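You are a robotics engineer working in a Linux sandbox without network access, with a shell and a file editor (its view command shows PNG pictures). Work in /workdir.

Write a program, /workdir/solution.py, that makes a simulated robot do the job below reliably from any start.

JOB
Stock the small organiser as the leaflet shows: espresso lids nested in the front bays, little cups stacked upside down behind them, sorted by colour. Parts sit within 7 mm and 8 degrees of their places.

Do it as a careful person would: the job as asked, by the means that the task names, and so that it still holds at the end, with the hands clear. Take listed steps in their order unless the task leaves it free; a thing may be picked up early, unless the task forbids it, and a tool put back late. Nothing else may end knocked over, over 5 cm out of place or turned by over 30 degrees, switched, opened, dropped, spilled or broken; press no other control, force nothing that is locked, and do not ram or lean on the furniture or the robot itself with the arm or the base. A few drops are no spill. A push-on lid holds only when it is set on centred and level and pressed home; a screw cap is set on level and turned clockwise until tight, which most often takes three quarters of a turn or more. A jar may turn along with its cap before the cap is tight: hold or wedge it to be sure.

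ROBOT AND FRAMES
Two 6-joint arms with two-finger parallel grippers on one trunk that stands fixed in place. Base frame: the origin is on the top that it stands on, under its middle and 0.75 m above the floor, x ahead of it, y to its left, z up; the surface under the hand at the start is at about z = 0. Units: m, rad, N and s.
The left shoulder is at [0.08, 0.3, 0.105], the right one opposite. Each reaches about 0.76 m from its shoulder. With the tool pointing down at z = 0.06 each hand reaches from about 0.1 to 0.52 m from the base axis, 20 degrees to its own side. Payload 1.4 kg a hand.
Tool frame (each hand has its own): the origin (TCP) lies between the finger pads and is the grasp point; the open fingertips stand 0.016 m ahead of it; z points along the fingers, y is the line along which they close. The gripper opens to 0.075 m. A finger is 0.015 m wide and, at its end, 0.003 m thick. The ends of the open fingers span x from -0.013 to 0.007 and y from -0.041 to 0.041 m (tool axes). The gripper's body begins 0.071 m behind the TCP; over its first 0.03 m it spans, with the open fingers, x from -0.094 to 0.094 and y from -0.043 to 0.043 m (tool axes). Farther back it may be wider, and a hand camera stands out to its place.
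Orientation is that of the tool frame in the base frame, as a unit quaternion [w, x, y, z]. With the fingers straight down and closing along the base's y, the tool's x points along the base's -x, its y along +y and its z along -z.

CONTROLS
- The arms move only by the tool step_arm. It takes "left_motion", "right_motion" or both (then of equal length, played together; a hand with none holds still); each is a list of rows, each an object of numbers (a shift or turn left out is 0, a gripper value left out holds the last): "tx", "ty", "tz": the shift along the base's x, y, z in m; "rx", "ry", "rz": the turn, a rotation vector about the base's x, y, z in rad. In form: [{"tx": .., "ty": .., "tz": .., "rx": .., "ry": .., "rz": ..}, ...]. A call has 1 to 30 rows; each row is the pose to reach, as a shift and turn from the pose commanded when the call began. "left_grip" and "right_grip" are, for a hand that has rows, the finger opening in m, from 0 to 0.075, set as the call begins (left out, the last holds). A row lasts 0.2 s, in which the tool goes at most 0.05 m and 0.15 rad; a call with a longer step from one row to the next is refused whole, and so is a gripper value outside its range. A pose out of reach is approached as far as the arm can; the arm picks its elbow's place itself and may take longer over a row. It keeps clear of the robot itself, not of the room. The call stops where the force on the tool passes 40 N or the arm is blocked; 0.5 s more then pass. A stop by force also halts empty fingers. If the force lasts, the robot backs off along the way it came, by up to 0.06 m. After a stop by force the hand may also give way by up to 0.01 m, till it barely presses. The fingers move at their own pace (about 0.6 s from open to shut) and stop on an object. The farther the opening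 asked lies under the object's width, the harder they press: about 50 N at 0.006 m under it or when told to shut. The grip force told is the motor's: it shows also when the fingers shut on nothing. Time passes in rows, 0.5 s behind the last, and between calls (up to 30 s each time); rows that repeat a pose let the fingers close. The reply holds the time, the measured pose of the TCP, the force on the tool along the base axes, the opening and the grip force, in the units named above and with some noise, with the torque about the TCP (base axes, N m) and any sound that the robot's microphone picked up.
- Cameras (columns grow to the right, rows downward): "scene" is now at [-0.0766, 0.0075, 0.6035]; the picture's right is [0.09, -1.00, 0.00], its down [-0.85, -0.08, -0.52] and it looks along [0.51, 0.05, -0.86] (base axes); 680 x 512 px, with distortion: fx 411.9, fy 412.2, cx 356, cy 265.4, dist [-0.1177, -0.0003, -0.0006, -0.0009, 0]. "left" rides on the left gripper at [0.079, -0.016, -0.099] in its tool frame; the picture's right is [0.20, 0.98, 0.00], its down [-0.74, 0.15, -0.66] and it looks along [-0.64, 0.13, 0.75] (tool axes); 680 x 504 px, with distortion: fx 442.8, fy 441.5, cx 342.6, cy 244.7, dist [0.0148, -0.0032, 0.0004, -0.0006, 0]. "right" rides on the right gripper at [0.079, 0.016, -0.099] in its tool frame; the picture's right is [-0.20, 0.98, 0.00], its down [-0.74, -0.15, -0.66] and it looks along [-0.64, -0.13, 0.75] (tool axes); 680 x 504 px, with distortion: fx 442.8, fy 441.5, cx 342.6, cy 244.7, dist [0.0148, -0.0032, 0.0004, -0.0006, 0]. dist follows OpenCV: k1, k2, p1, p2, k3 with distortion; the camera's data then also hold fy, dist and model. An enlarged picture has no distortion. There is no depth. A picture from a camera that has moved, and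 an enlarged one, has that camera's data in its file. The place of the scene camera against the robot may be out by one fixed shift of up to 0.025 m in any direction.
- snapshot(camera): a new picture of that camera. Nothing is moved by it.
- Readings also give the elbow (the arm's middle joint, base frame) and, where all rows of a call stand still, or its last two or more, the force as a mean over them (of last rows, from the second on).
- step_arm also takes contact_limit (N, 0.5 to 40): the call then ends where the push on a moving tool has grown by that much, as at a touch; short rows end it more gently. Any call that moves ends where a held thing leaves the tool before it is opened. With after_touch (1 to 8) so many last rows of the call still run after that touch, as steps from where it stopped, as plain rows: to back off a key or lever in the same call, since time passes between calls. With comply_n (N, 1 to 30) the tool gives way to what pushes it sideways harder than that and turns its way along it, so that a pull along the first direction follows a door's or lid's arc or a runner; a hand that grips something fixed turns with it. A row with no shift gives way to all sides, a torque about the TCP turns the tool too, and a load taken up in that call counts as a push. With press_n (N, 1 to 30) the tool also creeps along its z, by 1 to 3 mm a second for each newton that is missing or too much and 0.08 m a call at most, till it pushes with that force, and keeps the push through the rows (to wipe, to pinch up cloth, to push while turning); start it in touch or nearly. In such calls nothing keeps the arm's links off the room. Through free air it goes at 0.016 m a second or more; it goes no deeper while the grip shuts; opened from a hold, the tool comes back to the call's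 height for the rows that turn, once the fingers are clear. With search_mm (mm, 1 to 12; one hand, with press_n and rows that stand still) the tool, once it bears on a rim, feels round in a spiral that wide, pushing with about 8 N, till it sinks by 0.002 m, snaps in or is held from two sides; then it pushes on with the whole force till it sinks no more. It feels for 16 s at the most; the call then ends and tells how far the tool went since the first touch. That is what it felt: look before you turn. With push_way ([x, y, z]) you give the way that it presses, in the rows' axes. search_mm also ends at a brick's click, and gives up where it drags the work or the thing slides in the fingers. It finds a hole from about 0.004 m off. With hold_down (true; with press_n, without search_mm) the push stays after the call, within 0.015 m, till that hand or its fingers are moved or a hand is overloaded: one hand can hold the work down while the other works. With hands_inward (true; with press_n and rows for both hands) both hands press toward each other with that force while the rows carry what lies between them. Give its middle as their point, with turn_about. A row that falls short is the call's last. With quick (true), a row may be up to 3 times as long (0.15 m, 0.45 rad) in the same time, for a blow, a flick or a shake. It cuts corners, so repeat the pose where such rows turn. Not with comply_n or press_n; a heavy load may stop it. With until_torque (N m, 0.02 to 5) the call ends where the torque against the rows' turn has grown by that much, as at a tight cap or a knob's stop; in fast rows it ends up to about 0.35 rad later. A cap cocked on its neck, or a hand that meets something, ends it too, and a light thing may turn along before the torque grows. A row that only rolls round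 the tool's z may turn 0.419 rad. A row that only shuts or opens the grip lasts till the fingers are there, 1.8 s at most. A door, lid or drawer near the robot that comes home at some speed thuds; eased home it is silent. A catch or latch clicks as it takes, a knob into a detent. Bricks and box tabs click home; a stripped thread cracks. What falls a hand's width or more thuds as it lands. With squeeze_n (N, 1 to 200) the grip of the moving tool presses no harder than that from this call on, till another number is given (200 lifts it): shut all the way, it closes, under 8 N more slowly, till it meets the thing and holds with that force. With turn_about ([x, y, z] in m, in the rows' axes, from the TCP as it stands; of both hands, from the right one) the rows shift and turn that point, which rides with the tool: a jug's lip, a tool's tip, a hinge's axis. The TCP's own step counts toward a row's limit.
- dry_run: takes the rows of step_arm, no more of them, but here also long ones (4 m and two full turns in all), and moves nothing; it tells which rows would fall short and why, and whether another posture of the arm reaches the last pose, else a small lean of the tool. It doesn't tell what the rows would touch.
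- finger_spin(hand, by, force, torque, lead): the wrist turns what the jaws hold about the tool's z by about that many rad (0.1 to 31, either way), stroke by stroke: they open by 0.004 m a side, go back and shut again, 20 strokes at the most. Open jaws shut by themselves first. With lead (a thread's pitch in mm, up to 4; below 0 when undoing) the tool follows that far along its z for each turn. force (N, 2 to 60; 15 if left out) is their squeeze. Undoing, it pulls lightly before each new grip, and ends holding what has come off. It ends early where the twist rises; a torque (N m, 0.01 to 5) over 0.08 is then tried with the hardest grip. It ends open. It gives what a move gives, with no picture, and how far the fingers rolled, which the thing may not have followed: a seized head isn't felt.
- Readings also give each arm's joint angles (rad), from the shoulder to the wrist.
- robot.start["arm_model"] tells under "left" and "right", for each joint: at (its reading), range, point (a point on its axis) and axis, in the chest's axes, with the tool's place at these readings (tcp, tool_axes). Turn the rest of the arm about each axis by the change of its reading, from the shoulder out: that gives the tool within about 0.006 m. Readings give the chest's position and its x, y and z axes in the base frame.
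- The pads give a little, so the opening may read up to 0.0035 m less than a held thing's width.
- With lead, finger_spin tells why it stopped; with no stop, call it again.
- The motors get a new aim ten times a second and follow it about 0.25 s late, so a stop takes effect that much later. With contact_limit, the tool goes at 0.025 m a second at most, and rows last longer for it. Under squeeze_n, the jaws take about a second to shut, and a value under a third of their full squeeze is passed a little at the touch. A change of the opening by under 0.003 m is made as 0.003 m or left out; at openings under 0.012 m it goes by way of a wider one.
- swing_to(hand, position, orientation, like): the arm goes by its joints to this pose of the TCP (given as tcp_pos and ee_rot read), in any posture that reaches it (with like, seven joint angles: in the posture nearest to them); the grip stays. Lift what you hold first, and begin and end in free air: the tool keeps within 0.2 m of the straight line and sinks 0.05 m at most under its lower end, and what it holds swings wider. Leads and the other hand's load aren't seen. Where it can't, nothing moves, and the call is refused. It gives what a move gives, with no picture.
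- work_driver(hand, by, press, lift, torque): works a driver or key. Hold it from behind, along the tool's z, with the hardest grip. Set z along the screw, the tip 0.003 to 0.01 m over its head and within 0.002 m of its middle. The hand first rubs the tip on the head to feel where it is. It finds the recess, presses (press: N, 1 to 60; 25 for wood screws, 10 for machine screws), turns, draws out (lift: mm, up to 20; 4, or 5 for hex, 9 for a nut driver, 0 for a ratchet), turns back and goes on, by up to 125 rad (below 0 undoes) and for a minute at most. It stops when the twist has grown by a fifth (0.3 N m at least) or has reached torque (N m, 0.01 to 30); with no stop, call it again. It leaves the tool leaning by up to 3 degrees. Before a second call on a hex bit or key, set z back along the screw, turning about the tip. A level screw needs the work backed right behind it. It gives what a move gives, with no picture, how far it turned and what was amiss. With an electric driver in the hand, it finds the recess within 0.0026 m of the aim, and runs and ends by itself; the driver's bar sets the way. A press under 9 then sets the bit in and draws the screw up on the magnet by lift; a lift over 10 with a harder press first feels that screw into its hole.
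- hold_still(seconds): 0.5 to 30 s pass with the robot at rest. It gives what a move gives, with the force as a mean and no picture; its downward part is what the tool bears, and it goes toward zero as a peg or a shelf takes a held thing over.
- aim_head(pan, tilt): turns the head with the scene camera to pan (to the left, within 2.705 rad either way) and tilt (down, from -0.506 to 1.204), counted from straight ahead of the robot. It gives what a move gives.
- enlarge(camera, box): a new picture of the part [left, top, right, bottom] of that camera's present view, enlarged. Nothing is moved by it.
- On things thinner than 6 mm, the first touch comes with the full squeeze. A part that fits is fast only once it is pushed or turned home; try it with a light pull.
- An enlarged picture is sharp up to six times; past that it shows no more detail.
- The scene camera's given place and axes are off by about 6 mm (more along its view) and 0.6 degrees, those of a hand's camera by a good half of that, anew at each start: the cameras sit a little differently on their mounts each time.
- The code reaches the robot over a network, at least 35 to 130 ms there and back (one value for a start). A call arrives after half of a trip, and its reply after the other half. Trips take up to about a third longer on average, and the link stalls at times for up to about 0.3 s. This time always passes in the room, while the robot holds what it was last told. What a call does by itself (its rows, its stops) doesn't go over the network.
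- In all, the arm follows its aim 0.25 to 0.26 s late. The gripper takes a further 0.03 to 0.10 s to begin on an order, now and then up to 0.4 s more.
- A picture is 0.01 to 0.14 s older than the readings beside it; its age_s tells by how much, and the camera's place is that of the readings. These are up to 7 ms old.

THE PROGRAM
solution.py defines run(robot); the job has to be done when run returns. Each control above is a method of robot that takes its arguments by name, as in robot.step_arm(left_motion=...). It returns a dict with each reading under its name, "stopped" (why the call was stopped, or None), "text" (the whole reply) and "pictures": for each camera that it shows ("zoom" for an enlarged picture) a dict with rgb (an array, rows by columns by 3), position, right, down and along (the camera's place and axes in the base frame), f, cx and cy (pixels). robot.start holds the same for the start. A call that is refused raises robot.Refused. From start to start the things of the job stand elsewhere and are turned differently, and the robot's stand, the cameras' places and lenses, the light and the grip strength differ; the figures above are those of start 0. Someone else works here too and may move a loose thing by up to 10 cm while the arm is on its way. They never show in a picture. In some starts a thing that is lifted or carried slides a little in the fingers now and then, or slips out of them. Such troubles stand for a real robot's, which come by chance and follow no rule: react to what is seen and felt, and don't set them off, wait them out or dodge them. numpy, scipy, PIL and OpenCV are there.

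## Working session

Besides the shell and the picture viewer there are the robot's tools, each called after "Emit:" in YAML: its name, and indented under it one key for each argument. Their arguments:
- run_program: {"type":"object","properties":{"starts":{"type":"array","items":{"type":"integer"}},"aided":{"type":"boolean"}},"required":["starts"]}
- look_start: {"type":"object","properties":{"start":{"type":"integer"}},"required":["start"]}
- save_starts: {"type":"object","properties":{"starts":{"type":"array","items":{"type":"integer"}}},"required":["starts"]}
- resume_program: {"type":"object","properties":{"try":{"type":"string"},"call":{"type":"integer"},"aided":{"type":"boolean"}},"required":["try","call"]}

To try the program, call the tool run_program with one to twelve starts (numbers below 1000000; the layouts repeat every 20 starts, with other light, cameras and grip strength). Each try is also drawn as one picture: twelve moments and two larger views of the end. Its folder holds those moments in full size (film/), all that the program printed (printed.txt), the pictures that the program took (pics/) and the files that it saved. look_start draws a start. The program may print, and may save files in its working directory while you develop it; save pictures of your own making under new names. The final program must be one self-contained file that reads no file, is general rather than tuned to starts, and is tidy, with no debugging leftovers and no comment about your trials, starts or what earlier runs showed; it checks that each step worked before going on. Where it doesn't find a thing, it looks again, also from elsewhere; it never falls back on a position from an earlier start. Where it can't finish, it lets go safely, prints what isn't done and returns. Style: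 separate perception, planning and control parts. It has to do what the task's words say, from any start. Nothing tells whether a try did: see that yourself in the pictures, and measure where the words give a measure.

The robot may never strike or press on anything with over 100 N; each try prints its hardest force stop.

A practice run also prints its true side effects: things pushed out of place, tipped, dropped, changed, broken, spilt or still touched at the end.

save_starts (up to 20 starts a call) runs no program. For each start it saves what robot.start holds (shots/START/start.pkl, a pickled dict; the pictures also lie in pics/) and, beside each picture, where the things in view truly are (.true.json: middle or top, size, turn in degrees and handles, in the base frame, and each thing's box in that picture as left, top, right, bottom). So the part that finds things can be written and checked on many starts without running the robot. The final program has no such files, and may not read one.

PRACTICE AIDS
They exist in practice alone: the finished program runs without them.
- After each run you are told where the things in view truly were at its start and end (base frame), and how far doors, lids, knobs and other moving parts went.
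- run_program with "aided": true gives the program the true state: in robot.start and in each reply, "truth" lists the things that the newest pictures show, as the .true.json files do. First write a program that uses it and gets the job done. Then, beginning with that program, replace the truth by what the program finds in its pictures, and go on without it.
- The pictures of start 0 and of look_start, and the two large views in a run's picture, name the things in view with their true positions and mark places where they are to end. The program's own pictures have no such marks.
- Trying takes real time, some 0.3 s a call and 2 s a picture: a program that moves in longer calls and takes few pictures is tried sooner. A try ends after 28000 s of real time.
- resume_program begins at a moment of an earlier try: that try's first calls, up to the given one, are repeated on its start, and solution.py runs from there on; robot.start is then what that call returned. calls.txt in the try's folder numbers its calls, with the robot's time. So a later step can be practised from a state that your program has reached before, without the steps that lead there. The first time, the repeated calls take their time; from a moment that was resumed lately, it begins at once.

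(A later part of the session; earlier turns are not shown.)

```bash
cd /workdir; ls; wc -l src/*; cat build.sh; ls runs | tail -20
```

```text
__pycache__
build.sh
dev.py
dump.py
dumpfallen.py
e.py
e1.py
ed.py
explib.py
fallen.all
fallen_022_start49.pkl
fallen_024_start42.pkl
fallen_024_start44.pkl
fingerposes.pkl
geo1.py
geo2.py
geo3.py
geo4.py
insp.pkl
kin.py
mkexp.py
mkresume.py
mont.py
pics
pv.py
rec.py
restore.py
runs
shots
sight022.pkl
solution.py
src
start0
state.py
t1.py
t10.py
t11.py
t12.py
t13.py
t14.py
t15.py
t16.py
t17.py
t18.py
t19.py
t2.py
t20.py
t21.py
t22.py
t23.py
t24.py
t25.py
t26.py
t27.py
t28.py
t29.py
t3.py
t30.py
t31.py
t32.py
t33.py
t34.py
t35.py
t36.py
t37.py
t38.py
t39.py
t4.py
t40.py
t41.py
t42.py
t43.py
t44.py
t45.py
t46.py
t47.py
t48.py
t49.py
t5.py
t50.py
t51.py
t52.py
t53.py
t54.py
t55.py
t56.py
t57.py
t58.py
t6.py
t7.py
t8.py
t9.py
v
    91 src/a_base.py
   267 src/b_shapes.py
   190 src/c_edges.py
   109 src/d_parts.py
   439 src/e_survey.py
   141 src/f_arm_model.py
   347 src/g_planner.py
   195 src/h_control.py
   307 src/i_job.py
  2086 total
#!/bin/bash
# dev build (default) or final build
cd /workdir
if [ "$1" = final ]; then cat src/*.py | grep -v '#DEV$' | sed -e :a -e '/^\n*$/{$d;N;ba' -e '}' > solution.py; else cat src/*.py rec.py $2 > solution.py; fi
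python -m py_compile solution.py && wc -l solution.py
018_start63
018_start65
018_start67
018_start68
019_start49
019_start53
019_start54
019_start55
019_start56
019_start57
019_start58
019_start59
019_start60
019_start61
020_start1
021_start1
022_start49
023_start49
024_start42
024_start44
```

```bash
cd /workdir; cat src/a_base.py src/b_shapes.py src/c_edges.py
```

```text
"""Stocks the small organiser with espresso cups and lids as its leaflet shows.

Perception fits the outlines of known shapes to the edges in the pictures.
Planning chooses the hand, the grasp and the way for each part.
Control moves the arms, and the job at the end of the file ties the three together.
"""
import itertools
from dataclasses import dataclass

import cv2
import numpy as np
from scipy import ndimage
from scipy.spatial.transform import Rotation

MM = 0.001
DEG = np.pi / 180
UP = np.array([0.0, 0.0, 1.0])
HANDS = ("left", "right")


# =============================================================================
# Poses (4 x 4 matrices)
# =============================================================================

def make_pose(position=(0, 0, 0), rotation=None):
    pose = np.eye(4)
    pose[:3, 3] = position
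    if rotation is not None:
        pose[:3, :3] = rotation
    return pose


def turn(vector):
    return cv2.Rodrigues(np.asarray(vector, float))[0]


def turn_vector(rotation):
    return Rotation.from_matrix(rotation).as_rotvec()


def upright(position, yaw=0.0):
    return make_pose(position, turn(yaw * UP))


def inverse(pose):
    return make_pose(-pose[:3, :3].T @ pose[:3, 3], pose[:3, :3].T)


def apply(pose, points):
    """Points carried by a pose; with a stack of poses, one result for each."""
    points = np.asarray(points, float)
    if pose.ndim == 3 and points.ndim == 2:
        return points @ pose[:, :3, :3].transpose(0, 2, 1) + pose[:, None, :3, 3]
    return points @ np.swapaxes(pose[..., :3, :3], -1, -2) + pose[..., :3, 3]


def moved(pose, step):
    """The pose shifted by step[:3] and turned about its own origin by step[3:]."""
    return make_pose(pose[:3, 3] + step[:3], turn(step[3:]) @ pose[:3, :3])


def shifted(pose, shift):
    return make_pose(pose[:3, 3] + shift, pose[:3, :3])


def spun(pose, angle):
    """The pose turned about its own z."""
    return pose @ upright((0, 0, 0), angle)


def difference(goal, pose):
    """The step that moves pose to goal."""
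    return np.r_[goal[:3, 3] - pose[:3, 3], turn_vector(goal[:3, :3] @ pose[:3, :3].T)]


def yaw_of(pose):
    return np.arctan2(pose[1, 0] - pose[0, 1], pose[0, 0] + pose[1, 1])


def angle_between(a, b):
    return np.arctan2(np.linalg.norm(np.cross(a, b)), np.dot(a, b))


def wrap(angle, period=2 * np.pi):
    return (angle + period / 2) % period - period / 2


def ring(radius, height, angles):
    return np.c_[radius * np.cos(angles), radius * np.sin(angles), np.full(len(angles), height)]


# =============================================================================
# Shapes of the things (each has its origin in the middle of its foot)
# =============================================================================

def sample_lines(lines, pitch):
    """Evenly spaced points on straight lines, with the lines' directions."""
    points, tangents = [], []
    for a, b in lines:
        a, b = np.asarray(a, float), np.asarray(b, float)
        length = np.linalg.norm(b - a)
        count = max(int(length / pitch), 1)
        points.append(a + np.outer((np.arange(count) + 0.5) / count, b - a))
        tangents.append(np.tile((b - a) / length, (count, 1)))
    return np.vstack(points), np.vstack(tangents)


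@dataclass(frozen=True)
class RoundShape:
    """A hollow thing like a cut cone that stands on the short, slightly wider rim of its mouth."""
    name: str
    radius: float        # of the rim
    rim_height: float
    cone_radius: float   # of the cone where it leaves the rim
    top_radius: float
    height: float
    face_radius: float   # of the crease that runs round the top face
    pitch: float         # from one to the next in a stack
    play: float          # how far beside the one below it still drops into place
    period: float        # the turn after which it looks the same again

    def outline(self, eye):
        """The edges to be seen from eye: points and their directions."""
        facing, distance = np.arctan2(eye[1], eye[0]), np.hypot(eye[0], eye[1]) + 1e-9
        slope = (self.cone_radius - self.top_radius) / (self.height - self.rim_height)
        flank = np.arccos(np.clip((self.top_radius - slope * (eye[2] - self.height)) / distance, -1, 1))
        skirt = np.arccos(np.clip(self.radius / distance, -1, 1))
        angles = wrap(np.linspace(0, 2 * np.pi, 96, endpoint=False) + 0.01)
        side = np.abs(angles)
        if eye[2] > 0:
            arcs = [(self.radius, 0.0, angles[side < skirt]),
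                    (self.radius, self.rim_height, angles[(side > skirt) & (side < flank)]),
                    (self.top_radius, self.height, angles[side > flank]),
                    (self.face_radius, self.height, angles[side < flank][::2])]
        else:
            floor = ring(self.face_radius, self.height, facing + angles)
            at_mouth = floor + (eye - floor) * self.height / (self.height - eye[2])
            arcs = [(self.radius, 0.0, angles),
                    (self.radius, self.rim_height, angles[(side > flank) & (side < skirt)]),
                    (self.top_radius, self.height, angles[side < flank]),
                    (self.face_radius, self.height, angles[np.linalg.norm(at_mouth, axis=1) < self.cone_radius][::2])]
        points = [ring(r, z, facing + a) for r, z, a in arcs]
        tangents = [ring(1, 0, facing + a + np.pi / 2) for _, _, a in arcs]
        if 0.1 * np.pi < flank < 0.9 * np.pi:
            ends = np.array([facing - flank, facing + flank])
            lines = zip(ring(self.cone_radius, self.rim_height, ends), ring(self.top_radius, self.height, ends))
            flanks = sample_lines(lines, 2.5 * MM)
            points.append(flanks[0])
            tangents.append(flanks[1])
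        return np.vstack(points), np.vstack(tangents)

    def hull(self):
        angles = np.linspace(0, 2 * np.pi, 24, endpoint=False)
        return np.vstack([ring(self.radius, 0, angles), ring(self.radius, self.rim_height, angles),
                          ring(self.top_radius, self.height, angles)])

    def distance(self, points):
        """About how far points lie outside it."""
        x, y, z = np.moveaxis(points, -1, 0)
        radius = np.interp(z, (0, self.height), (self.radius, self.top_radius))
        return np.maximum.reduce([np.hypot(x, y) - radius, z - self.height, -z])


@dataclass(frozen=True)
class SqueezedShape:
    """A round shape that a grip has put out of shape by the matrix warp."""
    whole: RoundShape
    warp: np.ndarray

    def outline(self, eye):
        points, tangents = self.whole.outline(np.linalg.solve(self.warp, eye))
        return points @ self.warp.T, tangents @ self.warp.T


@dataclass(frozen=True)
class CrownShape:
    """What shows of a round shape that stands in a bay."""
    whole: RoundShape

    def outline(self, eye):
        points, tangents = self.whole.outline(eye)
        upper = points[:, 2] > 7.4 * MM
        return points[upper], tangents[upper]


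@dataclass(frozen=True)
class OrganiserShape:
    """The organiser: x runs from its low front to its high back, y to the left."""
    half_depth: float = 78.3 * MM
    half_width: float = 100.5 * MM
    foot: float = 2.5 * MM
    front_height: float = 35.1 * MM
    height: float = 66.1 * MM
    knee: float = 19.7 * MM
    notch_height: float = 18.9 * MM
    notch_from: float = 28.1 * MM
    notch_to: float = 71.8 * MM
    wall: float = 3.0 * MM
    cross_height: float = 48.0 * MM    # of the wall between the front and the back bays
    middle_drop: float = 3.0 * MM      # of the wall between the left and the right bays, below the sides

    def outline(self, eye):
        a, b, low, high = self.half_depth, self.half_width, self.front_height, self.height
        inner = b - self.wall
        lines = [((x, -inner, high), (x, inner, high)) for x in (a, a - self.wall)]
        front = [(0, low), (self.notch_from, low), (self.notch_from, self.notch_height),
                 (self.notch_to, self.notch_height), (self.notch_to, low), (inner, low)]
        for s in (-1, 1):
            edges = [[(-a, s * y, z) for y, z in front]]
            edges += [[(-a, s * y, low), (self.knee, s * y, high), (a, s * y, high)] for y in (b, inner)]
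            half = s * self.wall / 2
            edges += [[(x, half, z - self.middle_drop) for x, z in ((-a, low), (self.knee, high), (a, high))],
                      [(half, y, self.cross_height) for y in (-inner, inner)]]
            for edge in edges:
                lines += zip(edge, edge[1:])
            if s * eye[1] > b + 0.02:
                lines.append(((-a, s * b, self.foot), (a, s * b, self.foot)))
            if s * eye[1] > b or eye[0] > a:
                lines.append(((a, s * b, self.foot), (a, s * b, high)))
            if eye[0] < -a:
                lines += [((-a, s * y, self.foot), (-a, s * y, low)) for y in (b, inner)]
        if eye[0] < -a - 0.02:
            lines.append(((-a, -b, self.foot), (-a, b, self.foot)))
        return sample_lines(lines, 3 * MM)

    def hull(self):
        a, b = self.half_depth, self.half_width
        side = [(-a, 0), (a, 0), (a, self.height), (self.knee, self.height), (-a, self.front_height)]
        return np.array([(x, y, z) for x, z in side for y in (-b, b)])

    def distance(self, points):
        """About how far points lie outside it, if it were solid."""
        x, y, z = np.moveaxis(points, -1, 0)
        top = np.interp(x, (-self.half_depth, self.knee), (self.front_height, self.height))
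        return np.maximum.reduce([np.abs(x) - self.half_depth, np.abs(y) - self.half_width, z - top])


@dataclass(frozen=True)
class BigOrganiserShape(OrganiserShape):
    """The big organiser, which is only in the way. Tall cups stand in its back bays."""
    half_depth: float = 145 * MM
    half_width: float = 127 * MM
    front_height: float = 54 * MM
    height: float = 136 * MM
    knee: float = 36 * MM
    cups: tuple = ((91 * MM, -70 * MM), (91 * MM, 70 * MM))
    cup_radius: float = 45 * MM
    cup_top: float = 240 * MM

    def outline(self, eye):
        a, b, near = self.half_depth, self.half_width, np.copysign(self.half_width, eye[1])
        edges = [[(-a, y, self.front_height), (self.knee, y, self.height), (a, y, self.height)] for y in (-b, b)]
        edges += [[(-a, near, self.front_height), (-a, near, self.foot), (a, near, self.foot), (a, near, self.height)],
                  [(-a, -b, self.foot), (-a, b, self.foot)]]
        return sample_lines([line for edge in edges for line in zip(edge, edge[1:])], 5 * MM)

    def cup_hulls(self):
        angles = np.linspace(0, 2 * np.pi, 12, endpoint=False)
        return [np.vstack([ring(self.cup_radius, z, angles) for z in (self.height, self.cup_top)]) + (x, y, 0)
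                for x, y in self.cups]

    def distance(self, points):
        to_axes = np.linalg.norm(points[..., None, :2] - self.cups, axis=-1).min(-1)
        return np.minimum(super().distance(points), np.maximum(to_axes - self.cup_radius, points[..., 2] - self.cup_top))


@dataclass(frozen=True)
class BoardShape:
    """The board with the leaflet on it, which leans back along x."""
    half_width: float = 211 * MM
    length: float = 305 * MM
    lean: float = 30 * DEG
    plan_view: tuple = (-194 * MM, -53 * MM, 4 * MM, 119 * MM)    # the leaflet's dark square

    def _corners(self, right, left, low, high):
        return np.array([(up * np.sin(self.lean), y, up * np.cos(self.lean))
                         for y, up in ((right, low), (left, low), (left, high), (right, high))])

    def outline(self, eye):
        frames = self.hull(), self._corners(*self.plan_view)
        return sample_lines([line for frame in frames for line in zip(frame, np.roll(frame, 1, 0))], 7 * MM)

    def hull(self):
        return self._corners(-self.half_width, self.half_width, 0, self.length)

    def distance(self, points):
        x, y, z = np.moveaxis(points, -1, 0)
        return np.maximum(np.abs(y) - self.half_width, z * np.sin(self.lean) - x * np.cos(self.lean))


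@dataclass(frozen=True)
class FingersShape:
    """The two fingers in the tool frame, at an opening of gap."""
    gap: float

    # One finger's outline as its hand camera sees it (mm; y counts outward from the pad).
    EDGES = (((6.2, 2.5, 13.5), (6.4, 7.0, -13.0)), ((6.4, 7.0, -13.0), (6.7, 12.3, -26.2)),
             ((-6.0, 0, 15.1), (-23.0, 0, -5.0)), ((-23.0, 0, -5.0), (-34.7, 0, -30.0)),
             ((5.0, 0, 15.3), (-6.0, 0, 15.1)), ((5.0, 0, 15.3), (5.0, 1.2, 15.3)))
    # Two convex pieces that hold the finger.
    PIECES = (((7, 0, 16), (7, 2.6, 16), (-6, 0, 16), (-6, 2.6, 16), (7, 7, -13), (7, 0, -13), (-23, 0, -5),
               (-27, 0, -13), (-20, 7, -13)),
              ((7, 7, -13), (7, 0, -13), (-27, 0, -13), (-20, 7, -13), (8, 0, -60), (8, 25, -60),
               (-48, 0, -60), (-48, 25, -60), (-35, 0, -30)))

    def _both(self, points):
        points = np.array(points) * MM + (0, self.gap / 2, 0)
        return [points, points * (1, -1, 1)]

    def outline(self, eye):
        return sample_lines(np.vstack(self._both(self.EDGES)), 2 * MM)

    def hulls(self):
        rail = np.array(list(itertools.product((22, -50), (-75, 75), (-68, -90)))) * MM
        return [hull for piece in self.PIECES for hull in self._both(piece)] + [rail]


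LID = RoundShape("lid", *np.array([32.5, 4.0, 31.3, 27.2, 14.8, 26.0, 5.5, 1.0]) * MM, period=2 * np.pi)
CUP = RoundShape("cup", *np.array([30.9, 2.2, 30.4, 22.5, 62.0, 22.1, 12.0, 3.0]) * MM, period=np.pi)
ORGANISER = OrganiserShape()
BIG_ORGANISER = BigOrganiserShape()
BOARD = BoardShape()


# The marks by which a part's turn is told: the lid's sip hole, and the cup's print
# (degrees round the axis and mm above the rim; it repeats after half a turn).
SIP_HOLE_AT = 19.8 * MM
SIP_HOLE_HALF_SIZE = (4.8 * MM, 2.3 * MM)
CUP_PATCH = (127, 8, 165, 24)
CUP_SPRIG = (((78, 49), (99, 42), (82, 44)), ((47, 36), (70, 43), (64, 37)), ((73, 36), (98, 28), (80, 29)),
             ((47, 22), (69, 29), (63, 23)), ((72, 22), (97, 14), (79, 15)), ((47, 8), (70, 16), (64, 9)),
             ((73, 55), (77, 45), (77, 39), (66, 10), (77, 39), (77, 45)))


@dataclass(frozen=True)
class Bay:
    """One step of the leaflet: so many parts of one shape and colour, stacked at a place in the organiser."""
    shape: RoundShape
    colour: str
    count: int
    floor: tuple    # its middle

    def seat(self, level):
        return make_pose(self.floor + level * self.shape.pitch * UP)

    def own(self, parts):
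        return [part for part in parts if part.shape is self.shape and part.colour == self.colour]

    def __str__(self):
        return f"{self.colour} {self.shape.name}s"


ALLOWED_SHIFT, ALLOWED_TURN = 7 * MM, 8 * DEG
BAY_HALF_SIZE = np.array([36.8, 48.0]) * MM
LEAFLET = (Bay(CUP, "white", 2, (38.3 * MM, 49.5 * MM, 28 * MM)), Bay(CUP, "brown", 2, (38.3 * MM, -49.5 * MM, 28 * MM)),
           Bay(LID, "black", 4, (-38.3 * MM, -49.5 * MM, 6 * MM)), Bay(LID, "white", 3, (-38.3 * MM, 49.5 * MM, 6 * MM)))


# =============================================================================
# Perception: pictures, and outlines fitted to their edges
# =============================================================================

class View:
    """A picture with its lens and the pose of its camera."""

    def __init__(self, picture, pose=None):
        self.rgb = np.asarray(picture["rgb"], np.float32)
        self.height, self.width = self.rgb.shape[:2]
        self.focal = np.array([picture["f"], picture.get("fy", picture["f"])])
        self.centre = np.array([picture["cx"], picture["cy"]])
        self.bend = picture["dist"][0] if "dist" in picture else 0.0
        if pose is None:
            axes = np.c_[picture["right"], picture["down"], picture["along"]]
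            pose = make_pose(picture["position"], Rotation.from_matrix(axes).as_matrix())
        self.pose = pose
        self.smooth = cv2.GaussianBlur(self.rgb, (0, 0), 1.0)
        self.open = np.zeros((self.height, self.width), np.uint8)
        self.open[3:-3, 3:-3] = 1
        self._edge_maps = {}

    @property
    def eye(self):
        return self.pose[:3, 3]

    def project(self, points):
        local = (np.asarray(points) - self.eye) @ self.pose[:3, :3]
        flat = local[..., :2] / np.maximum(local[..., 2:], 0.005)
        square = np.minimum((flat ** 2).sum(-1, keepdims=True), 2.0)
        return flat * (1 + self.bend * square) * self.focal + self.centre

    def pixel_size(self, point):
        """Metres to a pixel at this point."""
        return max((point - self.eye) @ self.pose[:3, 2], 0.03) / self.focal[0]

    def silhouette(self, points, margin):
        """A mask of the pixels behind the convex hull of these points."""
        depth, mask = (points - self.eye) @ self.pose[:3, 2] - 0.02, np.zeros_like(self.open)
        front, behind = depth > 0, depth <= 0
        if not front.any():
            return mask > 0
        shares = depth[front, None] / (depth[front, None] - depth[behind])
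        cut = points[front, None] + shares[..., None] * (points[behind] - points[front, None])
        pixels = self.project(np.vstack([points[front], cut.reshape(-1, 3)]))
        hull = cv2.convexHull(np.clip(pixels, -20000, 20000).astype(np.int32))
        cv2.fillConvexPoly(mask, hull, 1)
        return cv2.polylines(mask, [hull], True, 1, 2 * margin) > 0

    def cover(self, points, margin=4):
        self.open[self.silhouette(points, margin)] = 0

    def shows(self, pixels):
        u = np.clip(np.rint(pixels[..., 0]), 0, self.width - 1).astype(int)
        v = np.clip(np.rint(pixels[..., 1]), 0, self.height - 1).astype(int)
        return self.open[v, u] > 0

    def read(self, pixels, image=None):
        """Interpolates the image at a grid (rows x columns x 2) of pixels."""
        image = self.smooth if image is None else image
        return cv2.remap(image, pixels.astype(np.float32), None, cv2.INTER_LINEAR,
                         borderMode=cv2.BORDER_REPLICATE)

    def edge_map(self, blur):
        """Edge strength and doubled edge angle as a vector in each pixel, widened by blur."""
        if blur not in self._edge_maps:
            gx = cv2.Sobel(self.smooth, cv2.CV_32F, 1, 0, scale=1 / 8)
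            gy = cv2.Sobel(self.smooth, cv2.CV_32F, 0, 1, scale=1 / 8)
            xx, yy, xy = (gx * gx).mean(2), (gy * gy).mean(2), (gx * gy).mean(2)
            field = np.dstack([xx - yy, 2 * xy]) / (xx + yy + 3.0 ** 2)[..., None]
            self._edge_maps[blur] = cv2.GaussianBlur(field * self.open[..., None], (0, 0), blur)
        return self._edge_maps[blur]


def outline_in(view, shape, pose):
    """The shape's outline as this view would show it: points, their pixels and pixel normals."""
    points, tangents = shape.outline(apply(inverse(pose), view.eye))
    points, tangents = apply(pose, points), tangents @ pose[:3, :3].T
    pixels = view.project(points)
    along = view.project(points + 1e-4 * tangents) - pixels
    along /= np.linalg.norm(along, axis=1, keepdims=True) + 1e-12
    return points, pixels, np.c_[along[:, 1], -along[:, 0]]


def edges_across(view, pixels, normals, reach):
    """The edges met along each normal within reach pixels: their offsets and strengths (0 to 1)."""
    steps = np.arange(-reach - 2, reach + 3)
    tangents = np.c_[-normals[:, 1], normals[:, 0]]
    line = pixels[:, None] + steps[None, :, None] * normals[:, None]
    sides = [view.read(line + s * tangents[:, None]) for s in (-3, -1, 1, 3)]
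    profile = sum(sides) / 4
    slope = np.sqrt(((profile[:, 2:] - profile[:, :-2]) ** 2).mean(2)) / 2
    lengthwise = np.sqrt(((sides[3] - sides[0]) ** 2).mean(2))[:, 2:-2] / 6
    before, middle, after = slope[:, :-2], slope[:, 1:-1], slope[:, 2:]
    peak = (middle > before) & (middle >= after) & view.shows(line[:, 2:-2])
    offsets = steps[2:-2] + np.where(peak, 0.5 * (before - after) / np.minimum(
        before - 2 * middle + after, -1e-6), 0)
    strength = middle ** 2 / (middle ** 2 + 2.0 ** 2 + 4 * lengthwise ** 2)
    return offsets, strength * peak


@dataclass
class Fit:
    pose: np.ndarray
    support: float      # how well edges back the part of the outline that is in view, 0 to 1
    seen: float         # the share of the outline that is in view
    spread: np.ndarray  # covariance of the pose

    @property
    def merit(self):
        return self.support * self.seen ** 0.5


def belief(shift, tilt, yaw=None, height=None):
    """The covariance of a pose, from its standard deviations."""
    yaw = tilt if yaw is None else yaw
    height = shift if height is None else height
    return np.diag(np.array([shift, shift, height, tilt, tilt, yaw]) ** 2)


def fit_outline(view, shape, pose, spread, start=None, widths=(5, 3, 2, 1.3, 1.0, 0.8)):
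    """Draws the outline onto the nearest edges, from a prior pose with the given covariance."""
    prior, pose = pose, pose if start is None else start
    stiffness = np.linalg.inv(spread)
    for width in widths:
        points, pixels, normals = outline_in(view, shape, pose)
        shown = view.shows(pixels)
        if shown.sum() < 12:
            return Fit(prior, 0.0, 0.0, spread)
        points, pixels, normals = points[shown], pixels[shown], normals[shown]
        offsets, strength = edges_across(view, pixels, normals, int(3 * width) + 1)
        push = np.stack([((view.project(points + 1e-4 * axis) - pixels) * normals).sum(1) / 1e-4
                         for axis in np.eye(3)], 1)
        jacobian = np.c_[push, np.cross(points - pose[:3, 3], push)]
        step, to_prior = np.zeros(6), difference(prior, pose)
        for _ in range(5):
            nearness = strength * np.exp(-0.5 * ((offsets - (jacobian @ step)[:, None]) / width) ** 2)
            total = nearness.sum(1) + 1e-9
            weight = total / (total + 0.2) / (2 * width) ** 2
            aim = (nearness * offsets).sum(1) / total
            information = jacobian.T @ (jacobian * weight[:, None]) + stiffness
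            step = np.linalg.solve(information, jacobian.T @ (weight * aim) + stiffness @ to_prior)
        pose = moved(pose, step)
    nearness = strength * np.exp(-0.5 * ((offsets - (jacobian @ step)[:, None]) / 1.2) ** 2)
    return Fit(pose, float(nearness.max(1).mean()), float(shown.mean()), np.linalg.inv(information))


def score_shifts(view, shape, pose, shifts, blur, count=90):
    """How well the picture's edges follow the outline at each of many shifts of the pose."""
    points, _, normals = outline_in(view, shape, pose)
    chosen = np.linspace(0, len(points) - 1, min(count, len(points))).astype(int)
    points, normals = points[chosen], normals[chosen]
    doubled = np.c_[normals[:, 0] ** 2 - normals[:, 1] ** 2, 2 * normals[:, 0] * normals[:, 1]]
    pixels = view.project(points[None] + shifts[:, None])
    agreement = (view.read(pixels, view.edge_map(blur)) * doubled).sum(2)
    shown = view.shows(pixels)
    return (agreement * shown).sum(1) / np.sqrt(len(points) * np.maximum(shown.sum(1), 1))


def likely_fits(view, shape, pose, spread, reach, depth=0.0, turns=((0, 0, 0),), tries=4):
    """Fits within reach across the line of sight and within depth along it, starting from these turns."""
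    sight = pose[:3, 3] - view.eye
    sight /= np.linalg.norm(sight)
    across = np.cross(sight, view.pose[:3, 0])
    across /= np.linalg.norm(across)
    pitch = max(4 * view.pixel_size(pose[:3, 3]), reach / 20)
    flat = pitch * np.arange(-int(reach / pitch), int(reach / pitch) + 1)
    deep = np.linspace(-depth, depth, 2 * int(np.ceil(depth / 0.008)) + 1)
    grid = np.stack(np.meshgrid(flat, flat, deep, indexing="ij"), -1)
    shifts = grid @ np.array([across, np.cross(sight, across), sight])
    starts = []
    for vector in turns:
        turned = pose @ make_pose(rotation=turn(vector))
        scores = score_shifts(view, shape, turned, shifts.reshape(-1, 3), 3).reshape(grid.shape[:3])
        peaks = scores >= ndimage.maximum_filter(scores, (3, 3, 1))
        starts += [(s, turned, shift) for s, shift in zip(scores[peaks], shifts[peaks])]
    starts.sort(key=lambda start: -start[0])
    return [fit_outline(view, shape, pose, spread, shifted(turned, shift)) for _, turned, shift in starts[:tries]]


def fits_near(view, shape, pose, spread, reach):
    """The likely fits within reach of pose, and that from pose itself."""
    return [*likely_fits(view, shape, pose, spread, reach, 8 * MM, tries=6), fit_outline(view, shape, pose, spread)]


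def search_outline(*arguments, **options):
    """The best of the likely fits."""
    return max(likely_fits(*arguments, **options), key=lambda fit: fit.merit)
```

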